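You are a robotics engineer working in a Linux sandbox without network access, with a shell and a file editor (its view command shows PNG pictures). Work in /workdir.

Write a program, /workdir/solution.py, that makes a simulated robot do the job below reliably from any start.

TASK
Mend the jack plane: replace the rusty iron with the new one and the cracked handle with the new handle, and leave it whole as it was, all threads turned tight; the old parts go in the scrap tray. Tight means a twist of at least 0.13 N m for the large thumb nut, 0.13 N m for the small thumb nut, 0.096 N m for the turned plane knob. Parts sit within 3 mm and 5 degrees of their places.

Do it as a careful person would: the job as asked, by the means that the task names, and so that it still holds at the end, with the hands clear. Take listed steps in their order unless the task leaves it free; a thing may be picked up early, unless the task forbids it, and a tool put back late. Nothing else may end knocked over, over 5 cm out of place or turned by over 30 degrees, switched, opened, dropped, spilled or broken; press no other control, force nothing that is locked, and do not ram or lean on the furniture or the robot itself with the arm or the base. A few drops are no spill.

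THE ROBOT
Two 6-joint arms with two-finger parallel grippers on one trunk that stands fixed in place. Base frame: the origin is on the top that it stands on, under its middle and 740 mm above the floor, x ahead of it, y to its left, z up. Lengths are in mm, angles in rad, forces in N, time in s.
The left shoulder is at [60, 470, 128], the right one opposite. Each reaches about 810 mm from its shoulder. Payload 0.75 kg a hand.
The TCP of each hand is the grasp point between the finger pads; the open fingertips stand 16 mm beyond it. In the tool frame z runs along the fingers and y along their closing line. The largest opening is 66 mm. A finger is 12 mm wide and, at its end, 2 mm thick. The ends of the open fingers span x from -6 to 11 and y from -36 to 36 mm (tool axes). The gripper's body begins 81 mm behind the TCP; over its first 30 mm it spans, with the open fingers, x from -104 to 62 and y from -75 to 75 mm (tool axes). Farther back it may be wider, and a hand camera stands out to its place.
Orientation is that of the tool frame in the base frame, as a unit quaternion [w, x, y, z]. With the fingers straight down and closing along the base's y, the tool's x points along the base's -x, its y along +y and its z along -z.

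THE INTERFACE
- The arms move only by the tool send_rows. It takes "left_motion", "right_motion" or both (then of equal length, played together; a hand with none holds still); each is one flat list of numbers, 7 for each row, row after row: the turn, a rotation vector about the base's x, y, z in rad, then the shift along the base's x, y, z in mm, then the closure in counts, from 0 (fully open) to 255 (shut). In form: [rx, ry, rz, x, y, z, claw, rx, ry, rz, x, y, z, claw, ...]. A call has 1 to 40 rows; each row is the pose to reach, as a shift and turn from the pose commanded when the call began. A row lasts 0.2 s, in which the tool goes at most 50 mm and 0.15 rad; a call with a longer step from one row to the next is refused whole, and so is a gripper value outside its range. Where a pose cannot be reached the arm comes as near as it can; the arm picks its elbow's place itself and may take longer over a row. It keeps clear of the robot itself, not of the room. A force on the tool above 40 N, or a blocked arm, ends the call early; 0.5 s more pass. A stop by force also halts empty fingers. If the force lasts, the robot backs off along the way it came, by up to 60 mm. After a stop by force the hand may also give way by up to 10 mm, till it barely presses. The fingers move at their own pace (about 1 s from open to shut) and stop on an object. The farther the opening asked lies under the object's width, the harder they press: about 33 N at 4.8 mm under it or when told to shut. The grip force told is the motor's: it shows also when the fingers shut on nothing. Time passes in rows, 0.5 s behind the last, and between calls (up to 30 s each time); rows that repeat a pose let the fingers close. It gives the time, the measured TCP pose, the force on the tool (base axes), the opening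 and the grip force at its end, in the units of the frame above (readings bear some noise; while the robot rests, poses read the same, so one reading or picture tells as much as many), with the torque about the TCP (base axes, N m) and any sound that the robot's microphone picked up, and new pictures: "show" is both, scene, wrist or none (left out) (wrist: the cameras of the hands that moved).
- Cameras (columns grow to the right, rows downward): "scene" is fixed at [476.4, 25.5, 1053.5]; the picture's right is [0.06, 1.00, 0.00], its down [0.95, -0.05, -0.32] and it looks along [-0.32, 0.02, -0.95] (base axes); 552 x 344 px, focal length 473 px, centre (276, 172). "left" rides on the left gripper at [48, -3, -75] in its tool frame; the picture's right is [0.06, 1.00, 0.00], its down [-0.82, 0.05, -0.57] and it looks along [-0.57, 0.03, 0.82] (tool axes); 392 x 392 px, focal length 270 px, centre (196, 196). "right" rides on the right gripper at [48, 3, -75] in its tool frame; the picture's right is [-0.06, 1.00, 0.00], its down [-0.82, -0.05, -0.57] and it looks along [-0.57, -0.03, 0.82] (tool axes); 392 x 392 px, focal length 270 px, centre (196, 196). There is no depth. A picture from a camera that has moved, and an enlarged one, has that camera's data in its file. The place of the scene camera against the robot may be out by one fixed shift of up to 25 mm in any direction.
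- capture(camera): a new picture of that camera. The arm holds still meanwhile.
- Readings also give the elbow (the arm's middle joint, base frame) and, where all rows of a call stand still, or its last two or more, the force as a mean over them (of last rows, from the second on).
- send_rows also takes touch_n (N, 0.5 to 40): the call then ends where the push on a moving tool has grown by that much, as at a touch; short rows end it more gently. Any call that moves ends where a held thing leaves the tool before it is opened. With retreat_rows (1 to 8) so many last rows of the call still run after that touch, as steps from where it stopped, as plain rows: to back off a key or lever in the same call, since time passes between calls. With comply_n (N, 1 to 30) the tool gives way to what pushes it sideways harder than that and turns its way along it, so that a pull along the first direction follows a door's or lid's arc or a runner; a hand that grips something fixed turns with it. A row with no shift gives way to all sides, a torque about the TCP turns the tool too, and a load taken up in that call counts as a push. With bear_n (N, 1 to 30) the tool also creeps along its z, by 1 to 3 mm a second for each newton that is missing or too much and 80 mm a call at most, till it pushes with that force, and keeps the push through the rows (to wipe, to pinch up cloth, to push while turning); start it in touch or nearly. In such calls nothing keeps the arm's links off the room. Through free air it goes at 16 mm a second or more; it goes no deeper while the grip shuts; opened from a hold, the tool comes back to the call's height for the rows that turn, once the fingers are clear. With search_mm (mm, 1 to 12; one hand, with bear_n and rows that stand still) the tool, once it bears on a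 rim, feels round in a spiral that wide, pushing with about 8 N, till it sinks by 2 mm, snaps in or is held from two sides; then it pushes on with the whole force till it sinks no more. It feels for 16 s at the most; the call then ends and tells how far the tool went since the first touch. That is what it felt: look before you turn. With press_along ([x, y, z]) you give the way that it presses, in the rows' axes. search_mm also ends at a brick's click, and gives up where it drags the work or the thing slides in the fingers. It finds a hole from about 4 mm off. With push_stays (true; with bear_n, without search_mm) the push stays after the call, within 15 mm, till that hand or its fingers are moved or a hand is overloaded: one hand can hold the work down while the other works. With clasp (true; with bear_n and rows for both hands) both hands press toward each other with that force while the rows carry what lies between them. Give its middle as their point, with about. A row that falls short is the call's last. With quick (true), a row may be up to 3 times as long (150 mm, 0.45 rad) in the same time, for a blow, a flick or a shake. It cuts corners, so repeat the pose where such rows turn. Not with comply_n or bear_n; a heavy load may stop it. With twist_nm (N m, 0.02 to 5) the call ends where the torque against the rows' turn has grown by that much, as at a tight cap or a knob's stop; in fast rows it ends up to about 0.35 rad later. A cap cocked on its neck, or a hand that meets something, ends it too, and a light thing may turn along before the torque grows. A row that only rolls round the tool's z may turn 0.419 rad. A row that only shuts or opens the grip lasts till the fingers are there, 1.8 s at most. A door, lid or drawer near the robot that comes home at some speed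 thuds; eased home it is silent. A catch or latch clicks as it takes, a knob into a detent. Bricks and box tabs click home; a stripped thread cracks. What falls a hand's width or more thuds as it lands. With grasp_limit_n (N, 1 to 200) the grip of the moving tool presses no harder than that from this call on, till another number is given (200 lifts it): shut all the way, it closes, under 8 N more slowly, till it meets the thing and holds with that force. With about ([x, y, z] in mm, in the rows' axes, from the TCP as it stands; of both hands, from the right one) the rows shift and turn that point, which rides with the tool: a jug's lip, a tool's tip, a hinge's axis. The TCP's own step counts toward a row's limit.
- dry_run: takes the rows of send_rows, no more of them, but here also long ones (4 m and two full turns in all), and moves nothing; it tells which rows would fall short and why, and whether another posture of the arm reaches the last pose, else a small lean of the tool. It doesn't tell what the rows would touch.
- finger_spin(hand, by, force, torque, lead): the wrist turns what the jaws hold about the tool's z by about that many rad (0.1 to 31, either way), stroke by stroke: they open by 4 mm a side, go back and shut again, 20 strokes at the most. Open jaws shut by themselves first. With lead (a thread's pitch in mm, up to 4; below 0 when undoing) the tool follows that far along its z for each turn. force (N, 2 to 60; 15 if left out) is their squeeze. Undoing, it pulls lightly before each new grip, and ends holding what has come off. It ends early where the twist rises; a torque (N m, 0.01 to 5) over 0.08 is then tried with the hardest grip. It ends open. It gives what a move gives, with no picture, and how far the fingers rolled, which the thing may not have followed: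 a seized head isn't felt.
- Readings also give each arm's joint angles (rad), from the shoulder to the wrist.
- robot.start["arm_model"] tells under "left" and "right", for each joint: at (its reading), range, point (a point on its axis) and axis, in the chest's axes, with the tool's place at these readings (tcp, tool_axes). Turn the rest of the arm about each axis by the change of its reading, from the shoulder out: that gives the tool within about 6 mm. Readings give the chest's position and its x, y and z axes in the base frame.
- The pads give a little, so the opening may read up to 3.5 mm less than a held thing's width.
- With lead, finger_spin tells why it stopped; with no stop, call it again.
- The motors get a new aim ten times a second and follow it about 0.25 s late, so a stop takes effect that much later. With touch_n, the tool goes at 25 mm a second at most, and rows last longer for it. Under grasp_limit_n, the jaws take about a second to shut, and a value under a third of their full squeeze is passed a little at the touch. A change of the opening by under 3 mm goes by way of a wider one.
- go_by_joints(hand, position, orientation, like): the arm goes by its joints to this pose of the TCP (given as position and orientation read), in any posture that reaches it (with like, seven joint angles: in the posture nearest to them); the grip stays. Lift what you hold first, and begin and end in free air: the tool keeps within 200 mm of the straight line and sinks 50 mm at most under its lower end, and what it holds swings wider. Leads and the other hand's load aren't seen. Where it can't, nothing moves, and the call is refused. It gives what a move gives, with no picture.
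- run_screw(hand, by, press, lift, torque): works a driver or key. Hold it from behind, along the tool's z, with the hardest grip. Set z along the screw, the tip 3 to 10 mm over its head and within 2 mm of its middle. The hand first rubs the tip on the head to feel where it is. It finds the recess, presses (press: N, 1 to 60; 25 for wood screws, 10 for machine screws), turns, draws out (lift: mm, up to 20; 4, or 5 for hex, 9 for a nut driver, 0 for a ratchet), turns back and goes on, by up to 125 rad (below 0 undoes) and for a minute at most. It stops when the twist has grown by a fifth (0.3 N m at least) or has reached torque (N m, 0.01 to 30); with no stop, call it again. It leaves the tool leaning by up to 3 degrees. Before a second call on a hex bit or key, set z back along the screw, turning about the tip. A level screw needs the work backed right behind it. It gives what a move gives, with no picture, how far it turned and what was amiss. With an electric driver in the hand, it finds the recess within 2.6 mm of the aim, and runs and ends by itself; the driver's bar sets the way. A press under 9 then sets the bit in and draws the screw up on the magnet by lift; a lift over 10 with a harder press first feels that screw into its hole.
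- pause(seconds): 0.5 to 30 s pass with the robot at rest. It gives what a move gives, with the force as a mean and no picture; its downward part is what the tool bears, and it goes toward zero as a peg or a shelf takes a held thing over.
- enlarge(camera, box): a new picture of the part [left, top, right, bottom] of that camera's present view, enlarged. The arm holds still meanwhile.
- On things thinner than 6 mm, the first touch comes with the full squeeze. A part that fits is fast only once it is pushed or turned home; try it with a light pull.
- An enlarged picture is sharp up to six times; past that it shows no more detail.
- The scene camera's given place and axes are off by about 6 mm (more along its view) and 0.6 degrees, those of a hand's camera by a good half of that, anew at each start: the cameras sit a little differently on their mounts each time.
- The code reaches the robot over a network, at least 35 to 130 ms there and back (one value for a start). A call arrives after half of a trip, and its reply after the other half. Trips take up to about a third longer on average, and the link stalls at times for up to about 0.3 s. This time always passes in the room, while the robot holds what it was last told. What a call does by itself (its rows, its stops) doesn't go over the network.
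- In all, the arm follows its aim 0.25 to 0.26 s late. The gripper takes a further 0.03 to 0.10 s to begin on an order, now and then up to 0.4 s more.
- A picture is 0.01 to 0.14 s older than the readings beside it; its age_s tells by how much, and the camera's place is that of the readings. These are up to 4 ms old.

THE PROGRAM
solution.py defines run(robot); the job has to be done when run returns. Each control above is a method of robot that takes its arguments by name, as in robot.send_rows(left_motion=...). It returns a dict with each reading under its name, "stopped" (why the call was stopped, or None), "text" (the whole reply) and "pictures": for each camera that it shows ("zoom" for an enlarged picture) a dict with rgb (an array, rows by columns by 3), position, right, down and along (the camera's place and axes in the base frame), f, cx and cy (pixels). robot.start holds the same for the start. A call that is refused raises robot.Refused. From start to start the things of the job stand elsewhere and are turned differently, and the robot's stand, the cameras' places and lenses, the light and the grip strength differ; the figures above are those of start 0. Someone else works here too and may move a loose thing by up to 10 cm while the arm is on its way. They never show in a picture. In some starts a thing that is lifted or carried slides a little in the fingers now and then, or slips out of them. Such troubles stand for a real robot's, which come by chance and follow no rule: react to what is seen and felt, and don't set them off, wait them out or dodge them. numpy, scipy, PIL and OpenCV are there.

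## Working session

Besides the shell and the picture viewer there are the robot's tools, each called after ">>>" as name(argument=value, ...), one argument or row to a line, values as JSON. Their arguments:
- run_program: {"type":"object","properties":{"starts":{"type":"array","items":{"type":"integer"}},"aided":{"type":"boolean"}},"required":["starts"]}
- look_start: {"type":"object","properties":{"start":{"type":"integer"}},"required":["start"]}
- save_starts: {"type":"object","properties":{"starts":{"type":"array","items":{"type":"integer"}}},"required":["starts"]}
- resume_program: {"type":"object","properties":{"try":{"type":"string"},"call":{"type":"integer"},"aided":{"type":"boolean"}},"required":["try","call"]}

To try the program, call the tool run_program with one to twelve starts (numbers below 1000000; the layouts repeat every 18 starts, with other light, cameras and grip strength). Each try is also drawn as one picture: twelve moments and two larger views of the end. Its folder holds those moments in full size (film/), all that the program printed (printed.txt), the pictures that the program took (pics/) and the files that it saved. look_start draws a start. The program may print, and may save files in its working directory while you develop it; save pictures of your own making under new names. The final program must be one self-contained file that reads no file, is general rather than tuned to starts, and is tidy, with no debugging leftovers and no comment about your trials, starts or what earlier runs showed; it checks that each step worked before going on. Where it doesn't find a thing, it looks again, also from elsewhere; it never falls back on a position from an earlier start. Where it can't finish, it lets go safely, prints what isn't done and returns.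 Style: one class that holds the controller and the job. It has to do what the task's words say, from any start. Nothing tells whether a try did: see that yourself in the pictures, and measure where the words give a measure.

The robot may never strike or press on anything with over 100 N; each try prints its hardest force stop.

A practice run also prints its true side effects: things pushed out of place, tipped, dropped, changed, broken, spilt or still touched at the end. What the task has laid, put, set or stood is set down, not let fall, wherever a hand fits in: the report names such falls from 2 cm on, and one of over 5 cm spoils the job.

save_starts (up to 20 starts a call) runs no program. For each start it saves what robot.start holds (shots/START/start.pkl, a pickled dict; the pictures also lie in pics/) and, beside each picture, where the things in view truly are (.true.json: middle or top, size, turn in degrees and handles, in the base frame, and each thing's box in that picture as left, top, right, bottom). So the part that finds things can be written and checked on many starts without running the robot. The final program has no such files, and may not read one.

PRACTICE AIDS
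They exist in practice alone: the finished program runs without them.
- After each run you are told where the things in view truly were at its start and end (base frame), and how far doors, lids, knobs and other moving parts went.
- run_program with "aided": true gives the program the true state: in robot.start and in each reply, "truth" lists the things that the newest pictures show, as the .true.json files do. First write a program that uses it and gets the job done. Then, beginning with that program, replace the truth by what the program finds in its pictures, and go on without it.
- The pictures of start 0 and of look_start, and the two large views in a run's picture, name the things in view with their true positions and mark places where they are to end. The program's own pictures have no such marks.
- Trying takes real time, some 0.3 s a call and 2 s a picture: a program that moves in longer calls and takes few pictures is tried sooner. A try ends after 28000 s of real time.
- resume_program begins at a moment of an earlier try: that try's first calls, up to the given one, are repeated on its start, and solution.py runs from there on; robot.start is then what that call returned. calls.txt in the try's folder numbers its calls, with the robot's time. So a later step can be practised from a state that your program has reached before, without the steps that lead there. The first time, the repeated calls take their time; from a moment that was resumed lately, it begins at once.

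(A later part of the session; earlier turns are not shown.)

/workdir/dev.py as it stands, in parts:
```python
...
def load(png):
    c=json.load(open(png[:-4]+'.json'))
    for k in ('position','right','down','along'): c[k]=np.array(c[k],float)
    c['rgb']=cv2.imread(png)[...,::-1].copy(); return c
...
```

View /workdir/pics/m.png

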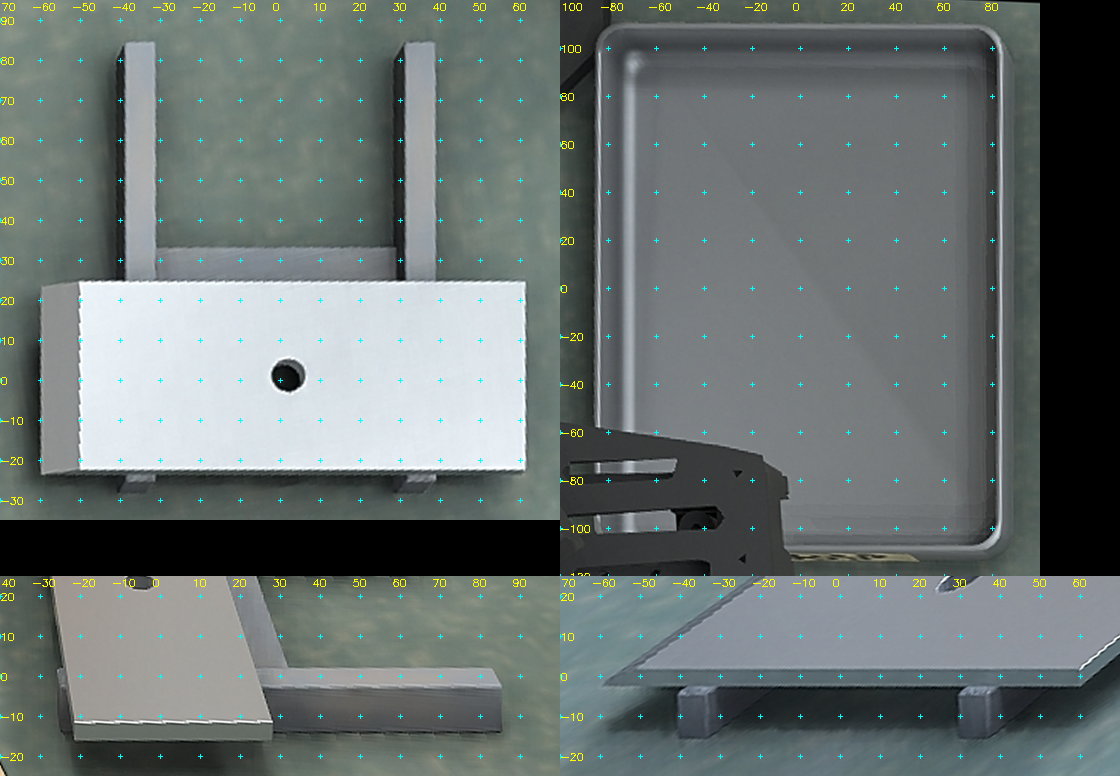

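```bash
cd /workdir && ls && cat src/0_head.py src/a_geom.py
```

```text
dev.py
fing.pkl
hv.pkl
hv2.pkl
kin.py
mont.py
mount.pkl
pics
plot.py
runs
sf.pkl
shapes.py
shots
solution.py
src
start0
views0.pkl
"""Mends the jack plane: new iron, new handle, all threads tight, the old parts in the scrap tray."""
import cv2
import numpy as np
from numpy.linalg import inv, norm
from scipy.spatial import Delaunay
from scipy.spatial.transform import Rotation

PLAIN, RED, WOOD, BRASS, GREY, RUST, STEEL, HOLE, MAT, DARK = range(10)
EDGE_SLACK = 2.5


# --------------------------------------------------------------------------- poses
def pose(shift=(0, 0, 0), yaw=0.0, pitch=0.0, roll=0.0):
    """A 4 x 4 pose from a shift (mm) and turns about z, y and x (degrees)."""
    out = np.eye(4)
    out[:3, :3] = Rotation.from_euler("ZYX", [yaw, pitch, roll], degrees=True).as_matrix()
    out[:3, 3] = shift
    return out


def nudge(step):
    """The pose for a rotation vector followed by a shift (six numbers)."""
    out = np.eye(4)
    out[:3, :3] = Rotation.from_rotvec(step[:3]).as_matrix()
    out[:3, 3] = step[3:]
    return out


def turn_of(matrix):
    return Rotation.from_matrix(matrix[:3, :3]).as_rotvec()


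def step_of(matrix):
    return np.r_[turn_of(matrix), matrix[:3, 3]]


def moved(matrix, points):
    return np.asarray(points, float) @ matrix[:3, :3].T + matrix[:3, 3]


def unit(vectors):
    vectors = np.asarray(vectors, float)
    return vectors / (norm(vectors, axis=-1, keepdims=True) + 1e-12)


def heading(matrix):
    return np.degrees(np.arctan2(matrix[1, 0], matrix[0, 0]))


# --------------------------------------------------------------------------- meshes
def loft(rings, tone, crease=32.0):
    """A solid through rings of equally many points: its edges, their faces' normals, its triangles."""
    rings = np.asarray(rings, float)
    ahead = np.roll(rings, -1, axis=1)
    sides = unit(np.cross(ahead[1:] - rings[:-1], rings[1:] - ahead[:-1]))
    ends = unit(np.cross(rings, ahead).sum(axis=1))
    count = rings.shape[1]
    faces = np.concatenate([np.tile(-ends[0], (1, count, 1)), sides, np.tile(ends[-1], (1, count, 1))])
    if ends[0] @ (rings[-1].mean(axis=0) - rings[0].mean(axis=0)) < 0:
        faces = -faces
    triangles = [np.stack([rings[:-1], ahead[:-1], ahead[1:]], axis=2).reshape(-1, 3, 3),
                 np.stack([rings[:-1], ahead[1:], rings[1:]], axis=2).reshape(-1, 3, 3)]
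    facing = [faces[1:-1].reshape(-1, 3)] * 2
    for ring, face in ((rings[0], faces[0, 0]), (rings[-1], faces[-1, 0])):
        flat = np.delete(ring, np.argmax(abs(face)), axis=1).astype(np.float32)
        inner = [t for t in Delaunay(flat, qhull_options="QJ").simplices
                 if cv2.pointPolygonTest(flat, tuple(map(float, flat[t].mean(axis=0))), False) > 0]
        triangles.append(ring[np.array(inner)])
        facing.append(np.tile(face, (len(inner), 1)))

    def both(round_it, along_it):
        return np.concatenate([round_it.reshape(-1, 3), along_it.reshape(-1, 3)])

    one, two = both(faces[:-1], np.roll(faces[1:-1], 1, axis=1)), both(faces[1:], faces[1:-1])
    return {"a": both(rings, rings[:-1]), "b": both(ahead, rings[1:]), "one": one, "two": two,
            "sharp": (one * two).sum(axis=1) < np.cos(np.radians(crease)), "tone": np.full(len(one), tone),
            "triangles": np.concatenate(triangles), "facing": np.concatenate(facing),
            "paint": np.full(sum(map(len, triangles)), tone)}


def prism(profile, left, right, tone, fillet=0.0):
    """An (x, z) profile drawn out along y, its edges rounded by the fillet."""
    profile = np.asarray(profile, float)
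    if not fillet:
        return loft([np.insert(profile, 1, y, axis=1) for y in (left, right)], tone)
    before, after = unit(profile - np.roll(profile, 1, axis=0)), unit(np.roll(profile, -1, axis=0) - profile)
    profile = np.stack([profile - fillet * before, profile + fillet * (after - before) / 4,
                        profile + fillet * after], axis=1).reshape(-1, 2)
    inward = unit(np.roll(profile, -1, axis=0) - np.roll(profile, 1, axis=0)) @ [[0, 1], [-1, 0]]
    inward *= np.sign(cv2.contourArea(profile.astype(np.float32), True))
    steps = ((0.8, left), (0.25, left + 0.3 * fillet), (0, left + fillet),
             (0, right - fillet), (0.25, right - 0.3 * fillet), (0.8, right))
    return loft([np.insert(profile + inset * fillet * inward, 1, y, axis=1) for inset, y in steps], tone, 179)


def block(x, y, z, tone):
    return prism([(x[0], z[0]), (x[1], z[0]), (x[1], z[1]), (x[0], z[1])], y[0], y[1], tone)


def circle(radius, z, count=24):
    angles = np.arange(count) * 2 * np.pi / count
    radius = radius * 2 / (1 + np.cos(np.pi / count))
    return np.stack([radius * np.cos(angles), radius * np.sin(angles), np.full(count, z)], axis=1)


def lathe(profile, tone, count=24, crease=60.0):
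    """A (radius, z) profile turned about z."""
    return loft([circle(radius, z, count) for radius, z in profile], tone, crease)


def mark(points, normal, tone):
    """A closed line drawn on a face."""
    points = np.asarray(points, float)
    normals = np.tile(np.asarray(normal, float), (len(points), 1))
    return {"a": points, "b": np.roll(points, -1, axis=0), "one": normals, "two": normals,
            "sharp": np.ones(len(points), bool), "tone": np.full(len(points), tone),
            "triangles": np.zeros((0, 3, 3)), "facing": np.zeros((0, 3)), "paint": np.zeros(0, int)}


def placed(mesh, matrix):
    out = dict(mesh)
    for key in ("a", "b", "triangles"):
        out[key] = moved(matrix, mesh[key])
    for key in ("one", "two", "facing"):
        out[key] = mesh[key] @ matrix[:3, :3].T
    return out


def joined(*meshes):
    return {key: np.concatenate([mesh[key] for mesh in meshes]) for key in meshes[0]}


# --------------------------------------------------------------------------- pictures
def camera_pose(picture):
    out = np.eye(4)
    axes = np.array([picture["right"], picture["down"], picture["along"]], float).T
    out[:3, :3] = Rotation.from_matrix(axes).as_matrix()
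    out[:3, 3] = picture["position"]
    return out


def pixels(picture, points):
    """Columns and rows of points given in the camera's frame."""
    depth = np.maximum(points[..., 2:], 1.0)
    return points[..., :2] / depth * picture["f"] + [picture["cx"] - 0.5, picture["cy"] - 0.5]


def within(picture, places, margin=2):
    rows, columns = picture["rgb"].shape[:2]
    return ((places >= margin) & (places <= [columns - 1 - margin, rows - 1 - margin])).all(axis=-1)


def sampled(image, places):
    flat = places.reshape(len(places), -1, 2).astype(np.float32)
    values = cv2.remap(image, flat, None, cv2.INTER_LINEAR, borderMode=cv2.BORDER_REPLICATE)
    return values.reshape(places.shape[:-1] + image.shape[2:])


def hidden(points, mesh, slack=0.4):
    """Which points lie behind the mesh; both are given in the camera's frame."""
    corners = mesh["triangles"][(mesh["facing"] * mesh["triangles"][:, 0]).sum(axis=1) < 0]
    corners = corners[abs(np.linalg.det(corners)) > 1e-3]
    if not len(corners) or not len(points):
        return np.zeros(len(points), bool)
    weights = np.linalg.inv(corners).astype(np.float32)
    a, b, c = (points.astype(np.float32) @ weights[:, :, k].T for k in range(3))
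    behind = a + b + c > 1 + slack / np.maximum(points[:, 2:], 1)
    return ((a >= 0) & (b >= 0) & (c >= 0) & behind).any(axis=1)


def outline(picture, mesh, view, cover=None, spacing=4.0, most=900):
    """Points on the edges of the mesh that the picture shows, with the edges' numbers and normals in it."""
    seen = placed(mesh, view)
    one, two = (seen["one"] * seen["a"]).sum(axis=1) < 0, (seen["two"] * seen["a"]).sum(axis=1) < 0
    edges = np.flatnonzero((one != two) | (mesh["sharp"] & one))
    a, b = seen["a"][edges], seen["b"][edges]
    depth = np.maximum((a[:, 2] + b[:, 2]) / 2, 60)
    lengths = norm(np.cross(b - a, unit(a + b)), axis=1) * picture["f"] / depth
    ends = np.cumsum(lengths)
    along = np.arange(spacing / 2, ends[-1], spacing)
    which = np.searchsorted(ends, along)
    share = 1 - (ends[which] - along) / lengths[which]
    points = a[which] + share[:, None] * (b - a)[which]
    keep = np.flatnonzero((points[:, 2] > 20) & within(picture, pixels(picture, points)))
    keep = keep[::1 + len(keep) // (2 * most)]
    keep = keep[~hidden(points[keep], seen if cover is None else joined(seen, cover))]
    which, share, points = which[keep], share[keep], points[keep]
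    places = pixels(picture, points)
    normals = unit(pixels(picture, points + 0.1 * unit(b - a)[which]) - places) @ [[0, 1], [-1, 0]]
    outward = pixels(picture, points + 0.1 * unit(seen["one"] + seen["two"])[edges[which]]) - places
    normals *= np.where((normals * outward).sum(axis=1) < 0, -1, 1)[:, None]
    return {"points": points, "places": places, "normals": normals, "edges": edges[which], "share": share,
            "rim": (one != two)[edges[which]]}


def edge_peaks(picture, line, reach):
    """Colour steps across an outline within so many pixels: their offsets and weights."""
    if "soft" not in picture:
        picture["soft"] = cv2.GaussianBlur(np.sqrt(picture["rgb"].astype(np.float32) * 255), (0, 0), 0.7)
    offsets = np.arange(-np.ceil(reach) - 2, np.ceil(reach) + 3)
    across = line["places"][:, None] + offsets[None, :, None] * line["normals"][:, None]
    aside = (line["normals"] @ [[0, 1], [-1, 0]])[:, None] * 1.5
    colours = sum(sampled(picture["soft"], across + k * aside) for k in (-1, 0, 1)) / 3
    slope = norm(colours[:, 2:] - colours[:, :-2], axis=2) / 2
    low, middle, high = slope[:, :-2], slope[:, 1:-1], slope[:, 2:]
    peak = (middle >= low) & (middle > high) & within(picture, across[:, 2:-2], 1)
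    place = offsets[2:-2] + 0.5 * (low - high) / np.minimum(low - 2 * middle + high, -1e-3) * peak
    return place, peak * np.clip((middle - 2.5) / 9, 0, 1) * (0.6 + 0.4 * middle / (middle.max(axis=1)[:, None] + 1e-6))


def edge_slopes(picture, line, view):
    """How far each outline point moves along its normal for a small step of the mesh in its own frame."""
    points, normals = line["points"], line["normals"]
    pull = np.c_[normals, -(normals * points[:, :2]).sum(axis=1) / points[:, 2]] * picture["f"] / points[:, 2:]
    pull = pull @ view[:3, :3]
    return np.c_[np.cross(moved(inv(view), points), pull), pull]


def fit_edges(pictures, mesh, view, spread, cover=None, reaches=(8, 4, 2), centre=None):
    """Lays the mesh on the edges in pictures taken from one place.

    view is the mesh's pose in the camera's frame, spread the covariance of its step from centre and
    reaches the search widths in pixels of the first picture. Gives the view, the share of outline that
    found an edge and the view's covariance."""
    centre = view if centre is None else centre
    prior, share, stiffness = inv(spread), 0.0, inv(spread)
    for reach in reaches:
        sets = []
        for picture in pictures:
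            line = outline(picture, mesh, view, cover)
            zoom = picture["f"] / pictures[0]["f"]
            if len(line["points"]) > 5:
                sets.append((edge_slopes(picture, line, view), *edge_peaks(picture, line, reach * zoom), zoom))
        if not sets:
            return view, 0.0, spread
        start, step = step_of(inv(centre) @ view), np.zeros(6)
        for width in np.geomspace(reach / 2, reach / 4, 6):
            stiffness, push, found = prior.copy(), -prior @ (start + step), []
            for slopes, offsets, weights, zoom in sets:
                sigma = max(width * zoom, 0.7)
                misses = offsets - (slopes @ step)[:, None]
                likely = weights * np.exp(-0.5 * (misses / sigma) ** 2)
                total = likely.sum(axis=1)
                trust = total / (total + 0.15)
                scale = trust / (EDGE_SLACK * sigma) ** 2
                stiffness += slopes.T @ (slopes * scale[:, None])
                push += slopes.T @ (scale * (likely * misses).sum(axis=1) / (total + 1e-9))
                found.append(total > 0.15)
            step += np.linalg.solve(stiffness, push)
            share = np.concatenate(found).mean()
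        view = view @ nudge(step)
    return view, share, inv(stiffness)
```

```bash
cd /workdir && cat dev.py kin.py shapes.py && cat solution.py
```

```text
import json, numpy as np, cv2, glob, pickle
from scipy.spatial.transform import Rotation as Rot
np.set_printoptions(suppress=True,linewidth=200,precision=2)
def load(png):
    c=json.load(open(png[:-4]+'.json'))
    for k in ('position','right','down','along'): c[k]=np.array(c[k],float)
    c['rgb']=cv2.imread(png)[...,::-1].copy(); return c
def truth(i):
    return {o['name']:o for o in json.load(open(f'/workdir/shots/{i%18}/pics/000_scene.true.json'))['things']}
def pose_of(o,z=0):
    T=np.eye(4); T[:3,:3]=Rot.from_euler('z',o['yaw'],degrees=True).as_matrix(); T[:3,3]=[*o['centre'][:2],z]; return T
def camT(c):
    T=np.eye(4); T[:3,:3]=Rot.from_matrix(np.array([c['right'],c['down'],c['along']]).T).as_matrix(); T[:3,3]=c['position']; return T
def proj(c,M,P):
    Q=np.asarray(P,float)@M[:3,:3].T+M[:3,3]
    return np.stack([c['cx']+c['f']*Q[...,0]/Q[...,2]-.5,c['cy']+c['f']*Q[...,1]/Q[...,2]-.5],-1)
def rectify(c,M,axis,val,ar,br,s=6,grid=10):
    a=np.arange(ar[0],ar[1],1/s); b=np.arange(br[1],br[0],-1/s); A,B=np.meshgrid(a,b); V=np.full_like(A,val)
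    P=np.stack({'y':(A,V,B),'z':(A,B,V),'x':(V,A,B)}[axis],-1); uv=proj(c,M,P).astype(np.float32)
    im=cv2.remap(c['rgb'],uv[...,0],uv[...,1],cv2.INTER_CUBIC)
    for x in range(int(np.ceil(ar[0]/grid))*grid,ar[1],grid):
        for y in range(int(np.ceil(br[0]/grid))*grid,br[1],grid):
            cv2.drawMarker(im,(int((x-ar[0])*s),int((br[1]-y)*s)),(0,255,255),cv2.MARKER_CROSS,5)
        cv2.putText(im,str(x),(int((x-ar[0])*s)-8,10),0,.35,(255,255,0))
    for y in range(int(np.ceil(br[0]/grid))*grid,br[1],grid): cv2.putText(im,str(y),(0,int((br[1]-y)*s)+4),0,.35,(255,255,0))
    return im
def sheet(path,ims,n):
    w=max(i.shape[1] for i in ims); rows=[]
    for k in range(0,len(ims),n):
        r=ims[k:k+n]; h=max(i.shape[0] for i in r); row=np.zeros((h,w*n,3),np.uint8)
        for j,i in enumerate(r): row[:i.shape[0],j*w:j*w+i.shape[1]]=i
        rows.append(row)
    cv2.imwrite(path,np.vstack(rows)[...,::-1])
import numpy as np
from scipy.spatial.transform import Rotation as Rot
def RQ(q): return Rot.from_quat([q[1],q[2],q[3],q[0]]).as_matrix()
IDX=[0,1,3,4,5,6]
def mk(model,chest=np.array([0,0,128.])):
    at=np.array(model['at'])[IDX]; P=np.array(model['point'])[IDX]+chest; A=np.array(model['axis'])[IDX]; A/=np.linalg.norm(A,axis=1)[:,None]
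    p0=np.array(model['tcp'])+chest; R0=Rot.from_matrix(np.array(model['tool_axes']).T).as_matrix()
    def fk(q):
        R=np.eye(3); t=np.zeros(3); ax=[];pt=[]
        for i in range(6):
            ax.append(R@A[i]); pt.append(R@P[i]+t)
            Ri=Rot.from_rotvec(A[i]*(q[i]-at[i])).as_matrix()
            t=t+R@(P[i]-Ri@P[i]); R=R@Ri
        p=R@p0+t
        J=np.array([np.r_[np.cross(a,p-c),a] for a,c in zip(ax,pt)]).T
        return p,R@R0,J
    def ik(p,R,q):
        q=np.array(q,float)
        for _ in range(20):
            p1,R1,J=fk(q); e=np.r_[p-p1,Rot.from_matrix(R@R1.T).as_rotvec()]
            q+=np.linalg.solve(J,e)
        return q
    return fk,ik
exec(open('/workdir/src/0_head.py').read()); exec(open('/workdir/src/a_geom.py').read())
from dev import *
UP=(0,0,1)
PAR=dict(wall=[(-150,7),(-105,10),(-80,22),(-60,26),(-40,26),(-15,21),(15,10),(150,8)],wy=[25,28],sole=6,
 frog=[19,20],stud=-16.2,rod=97.8,knobx=-120,
 knob=[(15,6),(15,9),(10.5,16),(10,20),(12,26),(18,38),(20,44),(18.5,52),(12,56),(5,57)],
 cap=[(-43,-8.8),(29,6.5),(29,16),(18,23.5),(-15,23.5),(-43,-4)],capy=22,
 handle=[(-40,0),(40,0),(39,7),(27,14),(13,70),(15,80),(30,88),(29,94),(-18,94),(-23,86),(-22,68),(-12,25),(-20,14),(-40,10)],hy=12,hf=2.0,hh=4,
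 big=[15,4.5,13,13.5,14,3.2,8],small=[11,4.5,13,9.5,14,3.2,7],iron=[-60,-51,60,23.5,4,0.3],ironx=-16.6,ironz=15.6)
def nut(p): return joined(lathe([(p[6],0),(p[6],p[1])],BRASS),lathe([(p[0],p[1]),(p[0],p[2]),(p[3],p[4])],BRASS),mark(circle(p[5],p[4]+.05),UP,HOLE))
def handle(P,tone): return joined(prism(P['handle'],-P['hy'],P['hy'],tone,P['hf']),mark(circle(P['hh'],P['handle'][7][1]+.1),UP,HOLE))
def iron(P,tone):
    a,b,c,y,r,e=P['iron']
    m=prism([(a,-2),(c,-2),(c,2),(b,2),(a,-2+e)],-y,y,tone)
    return joined(m,mark(circle(r,2.05),UP,HOLE),mark([(b,-y,2.02),(b,y,2.02)],UP,PLAIN))
def cap(P): return prism(P['cap'],-P['capy'],P['capy'],RED)
def body(P):
    w=[(-150,0),(150,0)]+[tuple(x) for x in P['wall'][::-1]]; a,b=P['wy']
    w[0]=(P['wall'][0][0],0); w[1]=(P['wall'][-1][0],0)
    t=np.tan(np.radians(12)); fx,fy=P['frog']; zf=lambda x:P['ironz']-2.04+(x-P['ironx'])*t
    return joined(prism(w,a,b,STEEL),prism(w,-b,-a,STEEL),block((-150,150),(-a,a),(0,P['sole']),PLAIN),
       prism([(-50,6),(fx,6),(fx,zf(fx)),(-50,zf(-50))],-fy,fy,PLAIN),placed(lathe(P['knob'],WOOD,32),pose((P['knobx'],0,0))))
def plane(P):
    return joined(body(P),placed(iron(P,RUST),pose((P['ironx'],0,P['ironz']),0,-12)),placed(cap(P),pose((P['stud'],0,17.8))),
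      placed(nut(P['big']),pose((P['stud'],0,43))),placed(handle(P,GREY),pose((P['rod'],0,6))),placed(nut(P['small']),pose((P['rod'],0,100))))
def draw(c,mesh,view,cover=None,s=2,im=None,col=(0,255,255)):
    if im is None: im=cv2.resize(c['rgb'],None,fx=s,fy=s,interpolation=cv2.INTER_CUBIC)
    for u,v in (outline(c,mesh,view,cover,3,3000)['places']+.5)*s-.5: cv2.circle(im,(int(u*16),int(v*16)),12,col,-1,cv2.LINE_AA,4)
    return im
def multistart(cs,mesh,V,S,n=30,cover=None,reaches=(16,8,4,2),seed=0):
    rng=np.random.default_rng(seed); best=None
    for k in range(n):
        v=V@nudge(rng.multivariate_normal(np.zeros(6),S)*(k>0))
        r=fit_edges(cs,mesh,v,S,cover,reaches,V)
        if best is None or r[1]>best[1]: best=r
    return best
def campri(V,rot,tr):
    # covariance of the mesh's step for a camera unsure by rot (deg) and tr (mm)
    J=np.array([step_of(inv(V)@nudge(np.eye(6)[k]*1e-4)@V)/1e-4 for k in range(6)]).T
    return J@np.diag([np.radians(rot)**2]*3+[tr**2]*3)@J.T
PAR['finger']=[[16,10,1,0,1.8],[0,14,-6,0,10],[-30,22,-19,1,27]]
def finger(P,w):
    out=[]
    for s in (1,-1):
        out.append(loft([[(a,s*(w/2+c),z),(b,s*(w/2+c),z),(b,s*(w/2+d),z),(a,s*(w/2+d),z)] for z,a,b,c,d in P['finger']],DARK,60))
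    return joined(*out)
def flat(P,keys): return np.concatenate([np.ravel(P[k]) for k in keys]).astype(float)
def unflat(P,keys,x):
    P=dict(P); i=0
    for k in keys:
        sh=np.shape(P[k]); n=int(np.prod(sh)); P[k]=x[i:i+n].reshape(sh).tolist(); i+=n
    return P
def shapefit(P,keys,groups,reaches=(3,2,1.5,1),sig=1.5,fixed=None):
    # groups: dict(pics=[(picture,meshfn,coverfn)],V,V0,S)
    x0=flat(P,keys); x=x0.copy(); n=len(x); sg=np.full(n,float(sig))
    if fixed is not None: sg[flat(fixed,keys)>0]=0.01
    for reach in reaches:
        cache={}; sets=[]
        for g in groups:
            ss=[]
            for c,fn,cover in g['pics']:
                if fn not in cache:
                    m=fn(unflat(P,keys,x)); ds=[fn(unflat(P,keys,x+np.eye(n)[k]*.01)) for k in range(n)]
                    cache[fn]=(m,np.array([(d['a']-m['a'])/.01 for d in ds]),np.array([(d['b']-m['b'])/.01 for d in ds]))
                m,da,db=cache[fn]; l=outline(c,m,g['V'],cover)
                if g.get('keep'): k=g['keep'](l,m); l={a:b[k] for a,b in l.items()}
                if len(l['points'])<6: continue
                J=edge_slopes(c,l,g['V']); dp=da[:,l['edges']]*(1-l['share'])[None,:,None]+db[:,l['edges']]*l['share'][None,:,None]
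                z=c['f']/g['pics'][0][0]['f']; z=min(z,2)
                ss.append((J,np.einsum('kni,ni->nk',dp,J[:,3:]),*edge_peaks(c,l,reach*z),z))
            sets.append(ss)
        N=n+6*len(groups); st=np.zeros(N)
        for width in np.geomspace(reach/2,reach/4,5):
            H=np.zeros((N,N)); b=np.zeros(N); H[:n,:n]=np.diag(1/sg**2); b[:n]=-(x+st[:n]-x0)/sg**2; fo=[]
            for gi,(g,ss) in enumerate(zip(groups,sets)):
                ix=np.r_[np.arange(n),n+6*gi+np.arange(6)]; pi=ix[n:]; pr=inv(g['S']); H[np.ix_(pi,pi)]+=pr; b[pi]-=pr@(step_of(inv(g['V0'])@g['V'])+st[pi])
                for J,Js,of,w,z in ss:
                    A=np.c_[Js,J]; s=max(width*z,.7); mi=of-(A@st[ix])[:,None]; li=w*np.exp(-.5*(mi/s)**2); to=li.sum(1); sc=to/(to+.15)/(2*s)**2
                    H[np.ix_(ix,ix)]+=A.T@(A*sc[:,None]); b[ix]+=A.T@(sc*(li*mi).sum(1)/(to+1e-9)); fo.append(to>.15)
            st+=np.linalg.solve(H,b)
        x=x+st[:n]
        for gi,g in enumerate(groups): g['V']=g['V']@nudge(st[n+6*gi:n+6*gi+6])
        print('reach',reach,'found',np.concatenate(fo).mean().round(3))
    sd=np.sqrt(np.diag(inv(H))[:n])
    return unflat(P,keys,x.round(2)),unflat(P,keys,sd.round(2))
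from kin import RQ,mk,IDX
def toolT(r,h):
    T=np.eye(4); T[:3,:3]=RQ(r[h+'_orientation']); T[:3,3]=r[h+'_position']; return T
PAR['finger']=[[15.21,9.37,-0.52,0,1.79],[0,12.36,-5.85,1.44,8.62],[-30,18.35,-16.76,4.43,21.76],[-50,22,-24,6.4,31]]
PAR['cap']=[(-43,-8.8),(29,6.5),(29,16),(18,23.5),(-15,23.5),(-32,10),(-43,-4)]
def cap(P):
    m=prism(P['cap'],-P['capy'],P['capy'],RED); m['sharp'][:]=True; return m
PAR['frog']=[19,22]; PAR['capz']=17.8; PAR['nz']=[43,100]; PAR['mouth']=[-84,-81]
def plane(P):
    return joined(body(P),placed(iron(P,RUST),pose((P['ironx'],0,P['ironz']),0,-12)),placed(cap(P),pose((P['stud'],0,17.8))),
      placed(nut(P['big']),pose((P['stud'],0,P['nz'][0]))),placed(handle(P,GREY),pose((P['rod'],0,6))),placed(nut(P['small']),pose((P['rod'],0,P['nz'][1]))))
PAR.update(pickle.load(open('/workdir/sf.pkl','rb'))[0])
import numpy as np
from scipy.spatial.transform import Rotation as Rot
def RQ(q): return Rot.from_quat([q[1],q[2],q[3],q[0]]).as_matrix()
IDX=[0,1,3,4,5,6]
def mk(model,chest=np.array([0,0,128.])):
    at=np.array(model['at'])[IDX]; P=np.array(model['point'])[IDX]+chest; A=np.array(model['axis'])[IDX]; A/=np.linalg.norm(A,axis=1)[:,None]
    p0=np.array(model['tcp'])+chest; R0=Rot.from_matrix(np.array(model['tool_axes']).T).as_matrix()
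    def fk(q):
        R=np.eye(3); t=np.zeros(3); ax=[];pt=[]
        for i in range(6):
            ax.append(R@A[i]); pt.append(R@P[i]+t)
            Ri=Rot.from_rotvec(A[i]*(q[i]-at[i])).as_matrix()
            t=t+R@(P[i]-Ri@P[i]); R=R@Ri
        p=R@p0+t
        J=np.array([np.r_[np.cross(a,p-c),a] for a,c in zip(ax,pt)]).T
        return p,R@R0,J
    def ik(p,R,q):
        q=np.array(q,float)
        for _ in range(20):
            p1,R1,J=fk(q); e=np.r_[p-p1,Rot.from_matrix(R@R1.T).as_rotvec()]
            q+=np.linalg.solve(J,e)
        return q
    return fk,ik
import pickle
def T(yaw,pitch=0,roll=0):
    return Rot.from_euler('ZYX',[yaw,pitch,roll],degrees=True).as_matrix()@np.diag([-1.,1,-1])
def run(robot):
    tr={t['name']:t for t in robot.start['truth']}; LOG=[]
    Y=tr['jack plane']['yaw']
    def go(h,p,R):
        q=Rot.from_matrix(R).as_quat()
        try: return robot.go_by_joints(hand=h,position=[float(x) for x in p],orientation=[q[3],q[0],q[1],q[2]])
        except robot.Refused as e: print('refused',p,e)
    def snap(h,r):
        c=robot.capture(camera=h); LOG.append((h,r,c))
    def P(x,y,z):
        a=np.radians(Y); c=tr['jack plane']['centre']
        return [c[0]+x*np.cos(a)-y*np.sin(a),c[1]+x*np.sin(a)+y*np.cos(a),z]
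    go('right',[300,-470,300],T(0)); go('left',[300,470,300],T(0))
    for h,sg in (('left',1),('right',-1)):
        y0=Y-180 if sg>0 else Y
        for c in (0,128,200,255,0):
            r=robot.send_rows(**{h+'_motion':[0,0,0,0,0,0,c]}); print(r[h+'_gripper_width'],r[h+'_grasp_force']); snap(h,r)
            if c==255: LOG.append((h,r,robot.enlarge(camera=h,box=[146,90,246,190])))
        V=[(130,0,250,0,0,0),(130,0,170,0,0,0),(90,0,170,0,0,0),(90,-40,170,0,0,0),(40,0,170,0,0,0),(0,0,120,0,0,0),(-16,0,90,0,0,0),(-16,0,140,30,0,0),(-16,-20,140,60,0,0),(-16,0,140,-30,0,0),(40,-60,150,-60,0,0),(40,-80,170,-90,0,0),(60,0,170,0,20,0),(60,0,170,0,-20,0),(60,-40,170,0,0,20),(60,0,170,0,0,-20),(130,0,170,0,0,0)]
        for x,y,z,a,b,c in V:
            p=P(x if sg>0 else -x-30,y,z)
            r=go(h,p,T(y0+sg*a,b,sg*c))
            if r: snap(h,r)
        go(h,[300,sg*470,300],T(0))
    pickle.dump((robot.start['arm_model'],LOG),open('log.pkl','wb'))
```

View /workdir/start0/pics/000_scene.png

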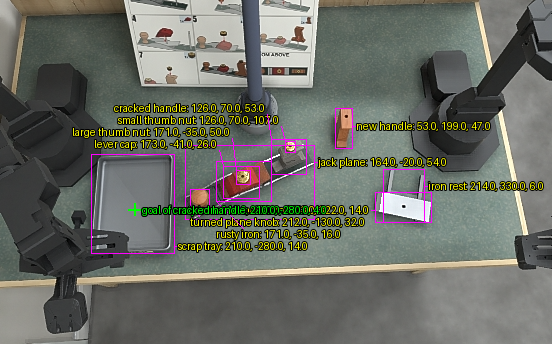

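```bash
cd /workdir && python3 -c "
import json
d=json.load(open('shots/0/pics/000_scene.true.json'))
for t in d['things']: print(t)
print({k:v for k,v in d.items() if k!='things'})
import pickle
s=pickle.load(open('shots/0/start.pkl','rb'))
print(s.keys()); print(s['arm_model']['left']); print(s['text'])
print(pickle.load(open('sf.pkl','rb'))[0])
"; ls runs; ls shots/0 shots/0/pics
```

```text
{'name': 'jack plane', 'centre': [164.0, -20.0, 54.0], 'size': [300.0, 56.0, 108.0], 'yaw': 113.0, 'tilt': 0, 'foot_top_z': [0.0, 108.0], 'box': [185, 145, 314, 219]}
{'name': 'new iron', 'centre': [243.0, 322.0, 14.0], 'size': [120.0, 47.0, 4.0], 'yaw': 75.0, 'tilt': 0, 'foot_top_z': [12.0, 16.0], 'box': [375, 192, 431, 222]}
{'name': 'lever cap', 'centre': [173.0, -41.0, 26.0], 'size': [73.0, 44.0, 34.0], 'yaw': 113.0, 'tilt': 0, 'foot_top_z': [9.0, 43.0], 'box': [223, 166, 259, 198]}
{'name': 'new handle', 'centre': [53.0, 199.0, 47.0], 'size': [80.0, 24.0, 94.0], 'yaw': -3.0, 'tilt': 0, 'foot_top_z': [0.0, 94.0], 'box': [335, 108, 352, 148]}
{'name': 'turned plane knob', 'centre': [212.0, -130.0, 32.0], 'size': [40.0, 40.0, 51.0], 'yaw': 113.0, 'tilt': 0, 'foot_top_z': [6.0, 57.0], 'box': [190, 189, 209, 208]}
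{'name': 'large thumb nut', 'centre': [171.0, -35.0, 50.0], 'size': [30.0, 30.0, 14.0], 'yaw': 113.0, 'tilt': 0, 'foot_top_z': [43.0, 57.0], 'box': [236, 170, 250, 184]}
{'name': 'small thumb nut', 'centre': [126.0, 70.0, 107.0], 'size': [22.0, 22.0, 14.0], 'yaw': 113.0, 'tilt': 0, 'foot_top_z': [100.0, 114.0], 'box': [285, 141, 295, 152]}
{'name': 'rusty iron', 'centre': [171.0, -35.0, 16.0], 'size': [120.0, 47.0, 4.0], 'yaw': 113.0, 'tilt': 12, 'foot_top_z': [1.0, 30.0], 'box': [216, 161, 271, 201]}
{'name': 'cracked handle', 'centre': [126.0, 70.0, 53.0], 'size': [80.0, 24.0, 94.0], 'yaw': 113.0, 'tilt': 0, 'foot_top_z': [6.0, 100.0], 'box': [271, 139, 306, 174]}
{'name': 'scrap', 'top': [210.0, -280.0, 4.0], 'size': [164.0, 214.0], 'yaw': 90.0}
{'name': 'scrap tray', 'centre': [210.0, -280.0, 14.0], 'size': [170.0, 220.0, 28.0], 'yaw': 90.0, 'tilt': 0, 'foot_top_z': [0.0, 28.0], 'box': [91, 154, 174, 253]}
{'name': 'iron rest', 'centre': [214.0, 330.0, 6.0], 'size': [78.0, 110.0, 12.0], 'yaw': 75.0, 'tilt': 0, 'foot_top_z': [0.0, 12.0], 'box': [383, 169, 424, 222]}
{'time_s': 0.0}
dict_keys(['stopped', 'text', 'time', 'left_position', 'left_orientation', 'left_contact_force', 'left_torque', 'left_gripper_width', 'left_grasp_force', 'left_joint angles', 'left_elbow', 'right_position', 'right_orientation', 'right_contact_force', 'right_torque', 'right_gripper_width', 'right_grasp_force', 'right_joint angles', 'right_elbow', 'chest position', 'chest axes', 'pictures', 'arm_model'])
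{'at': [0.00192, -0.06772, 0.0, 1.56329, -0.00105, 1.6544, 0.00279], 'range': [[-3.05433, 3.05433], [-1.81514, 1.22173], [0.0, 0.0], [0.03491, 3.10669], [-3.05433, 3.05433], [-1.8326, 2.19911], [-3.05433, 3.05433]], 'point': [[60.0, 470.0, -48.0], [60.0, 470.0, 0.0], [60.0, 470.0, 0.0], [99.1, 469.9, 303.4], [298.5, 469.6, 318.4], [398.2, 469.4, 325.9], [397.4, 469.5, 221.2]], 'axis': [[0.0, 0.0, -1.0], [0.0019, 1.0, 0.0], [0.0, 0.0, 0.0], [0.0019, 1.0, 0.0], [-0.9972, 0.0019, -0.0752], [0.0018, 1.0, 0.0011], [0.0083, -0.0011, 1.0]], 'slides': [False, False, False, False, False, False, False], 'tcp': [396.7, 469.6, 126.2], 'tool_axes': [[-1.0, -0.0018, 0.0075], [-0.0018, 1.0, 0.0011], [-0.0075, 0.0011, -1.0]]}
time: 0.0
left_position: [396.8, 469.6, 254.1]
left_orientation: [-0.003, -0.001, 1.0, 0.001]
left_contact_force: [-0.5, -0.6, 0.0]
left_torque: [0.0, 0.0, -0.01]
left_gripper_width: 65.9
left_grasp_force: 0.1
left_joint angles: [0.002, -0.068, 0.0, 1.564, -0.002, 1.655, 0.003]
left_elbow: [100.0, 468.0, 431.0]
right_position: [367.3, -268.8, 259.1]
right_orientation: [-0.004, 0.0, 1.0, -0.003]
right_contact_force: [-0.4, -0.3, 0.8]
right_torque: [-0.03, -0.02, -0.02]
right_gripper_width: 66.1
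right_grasp_force: 0.1
right_joint angles: [0.581, 0.038, 0.0, 1.421, 0.0, 1.693, 0.579]
right_elbow: [117.9, -429.3, 423.4]
chest position: [-0.1, 0.0, 128.0]
chest axes: [[1.0, 0.0, 0.0], [0.0, 1.0, 0.0], [0.0, 0.0, 1.0]]
{'wall': [[-150.0, 7.11], [-105.44, 10.13], [-80.57, 22.12], [-60.15, 26.3], [-41.06, 26.29], [-14.62, 21.06], [13.27, 10.33], [150.0, 7.58]], 'wy': [24.56, 28.04], 'sole': 5.53, 'frog': [20.31, 24.48], 'stud': -16.4, 'rod': 97.68, 'knobx': -120.39, 'knob': [[14.02, 6.0], [13.93, 9.0], [10.09, 16.0], [9.28, 20.0], [10.96, 26.0], [18.71, 38.0], [20.15, 44.0], [17.53, 52.0], [10.73, 56.0], [5.0, 57.0]], 'cap': [[-42.66, -9.61], [29.72, 6.53], [30.1, 16.77], [17.85, 24.18], [-14.5, 24.45], [-29.9, 11.32], [-42.8, -6.26]], 'capy': 21.84, 'handle': [[-39.36, 0.0], [39.01, 0.0], [40.1, 7.96], [28.49, 15.8], [14.45, 71.37], [15.83, 79.56], [28.09, 87.18], [29.09, 93.35], [-17.15, 94.14], [-23.15, 85.77], [-21.92, 68.42], [-11.71, 25.69], [-19.5, 15.14], [-38.98, 11.63]], 'hy': 11.92, 'hf': 1.13, 'hh': 4.0, 'big': [14.75, 3.97, 12.81, 14.07, 13.37, 3.09, 9.17], 'small': [10.96, 4.53, 12.23, 10.2, 13.63, 3.15, 8.21], 'iron': [-59.93, -51.0, 60.42, 23.96, 4.0, 0.3], 'ironx': -17.25, 'ironz': 15.38, 'finger': [[15.21, 9.37, -0.52, 0, 1.79], [0, 12.36, -5.85, 1.44, 8.62], [-30, 18.35, -16.76, 4.43, 21.76], [-50, 22, -24, 6.4, 31]], 'capz': 17.8, 'nz': [43, 100], 'mouth': [-84, -81]}
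003_start0
004_start1
004_start12
004_start15
004_start18
004_start19
004_start33
004_start6
005_start0
006_start0
006_start2
009_start10
009_start2
shots/0:
pics
start.pkl

shots/0/pics:
000_left.json
000_left.png
000_left.true.json
000_right.json
000_right.png
000_right.true.json
000_scene.json
000_scene.png
000_scene.true.json
```

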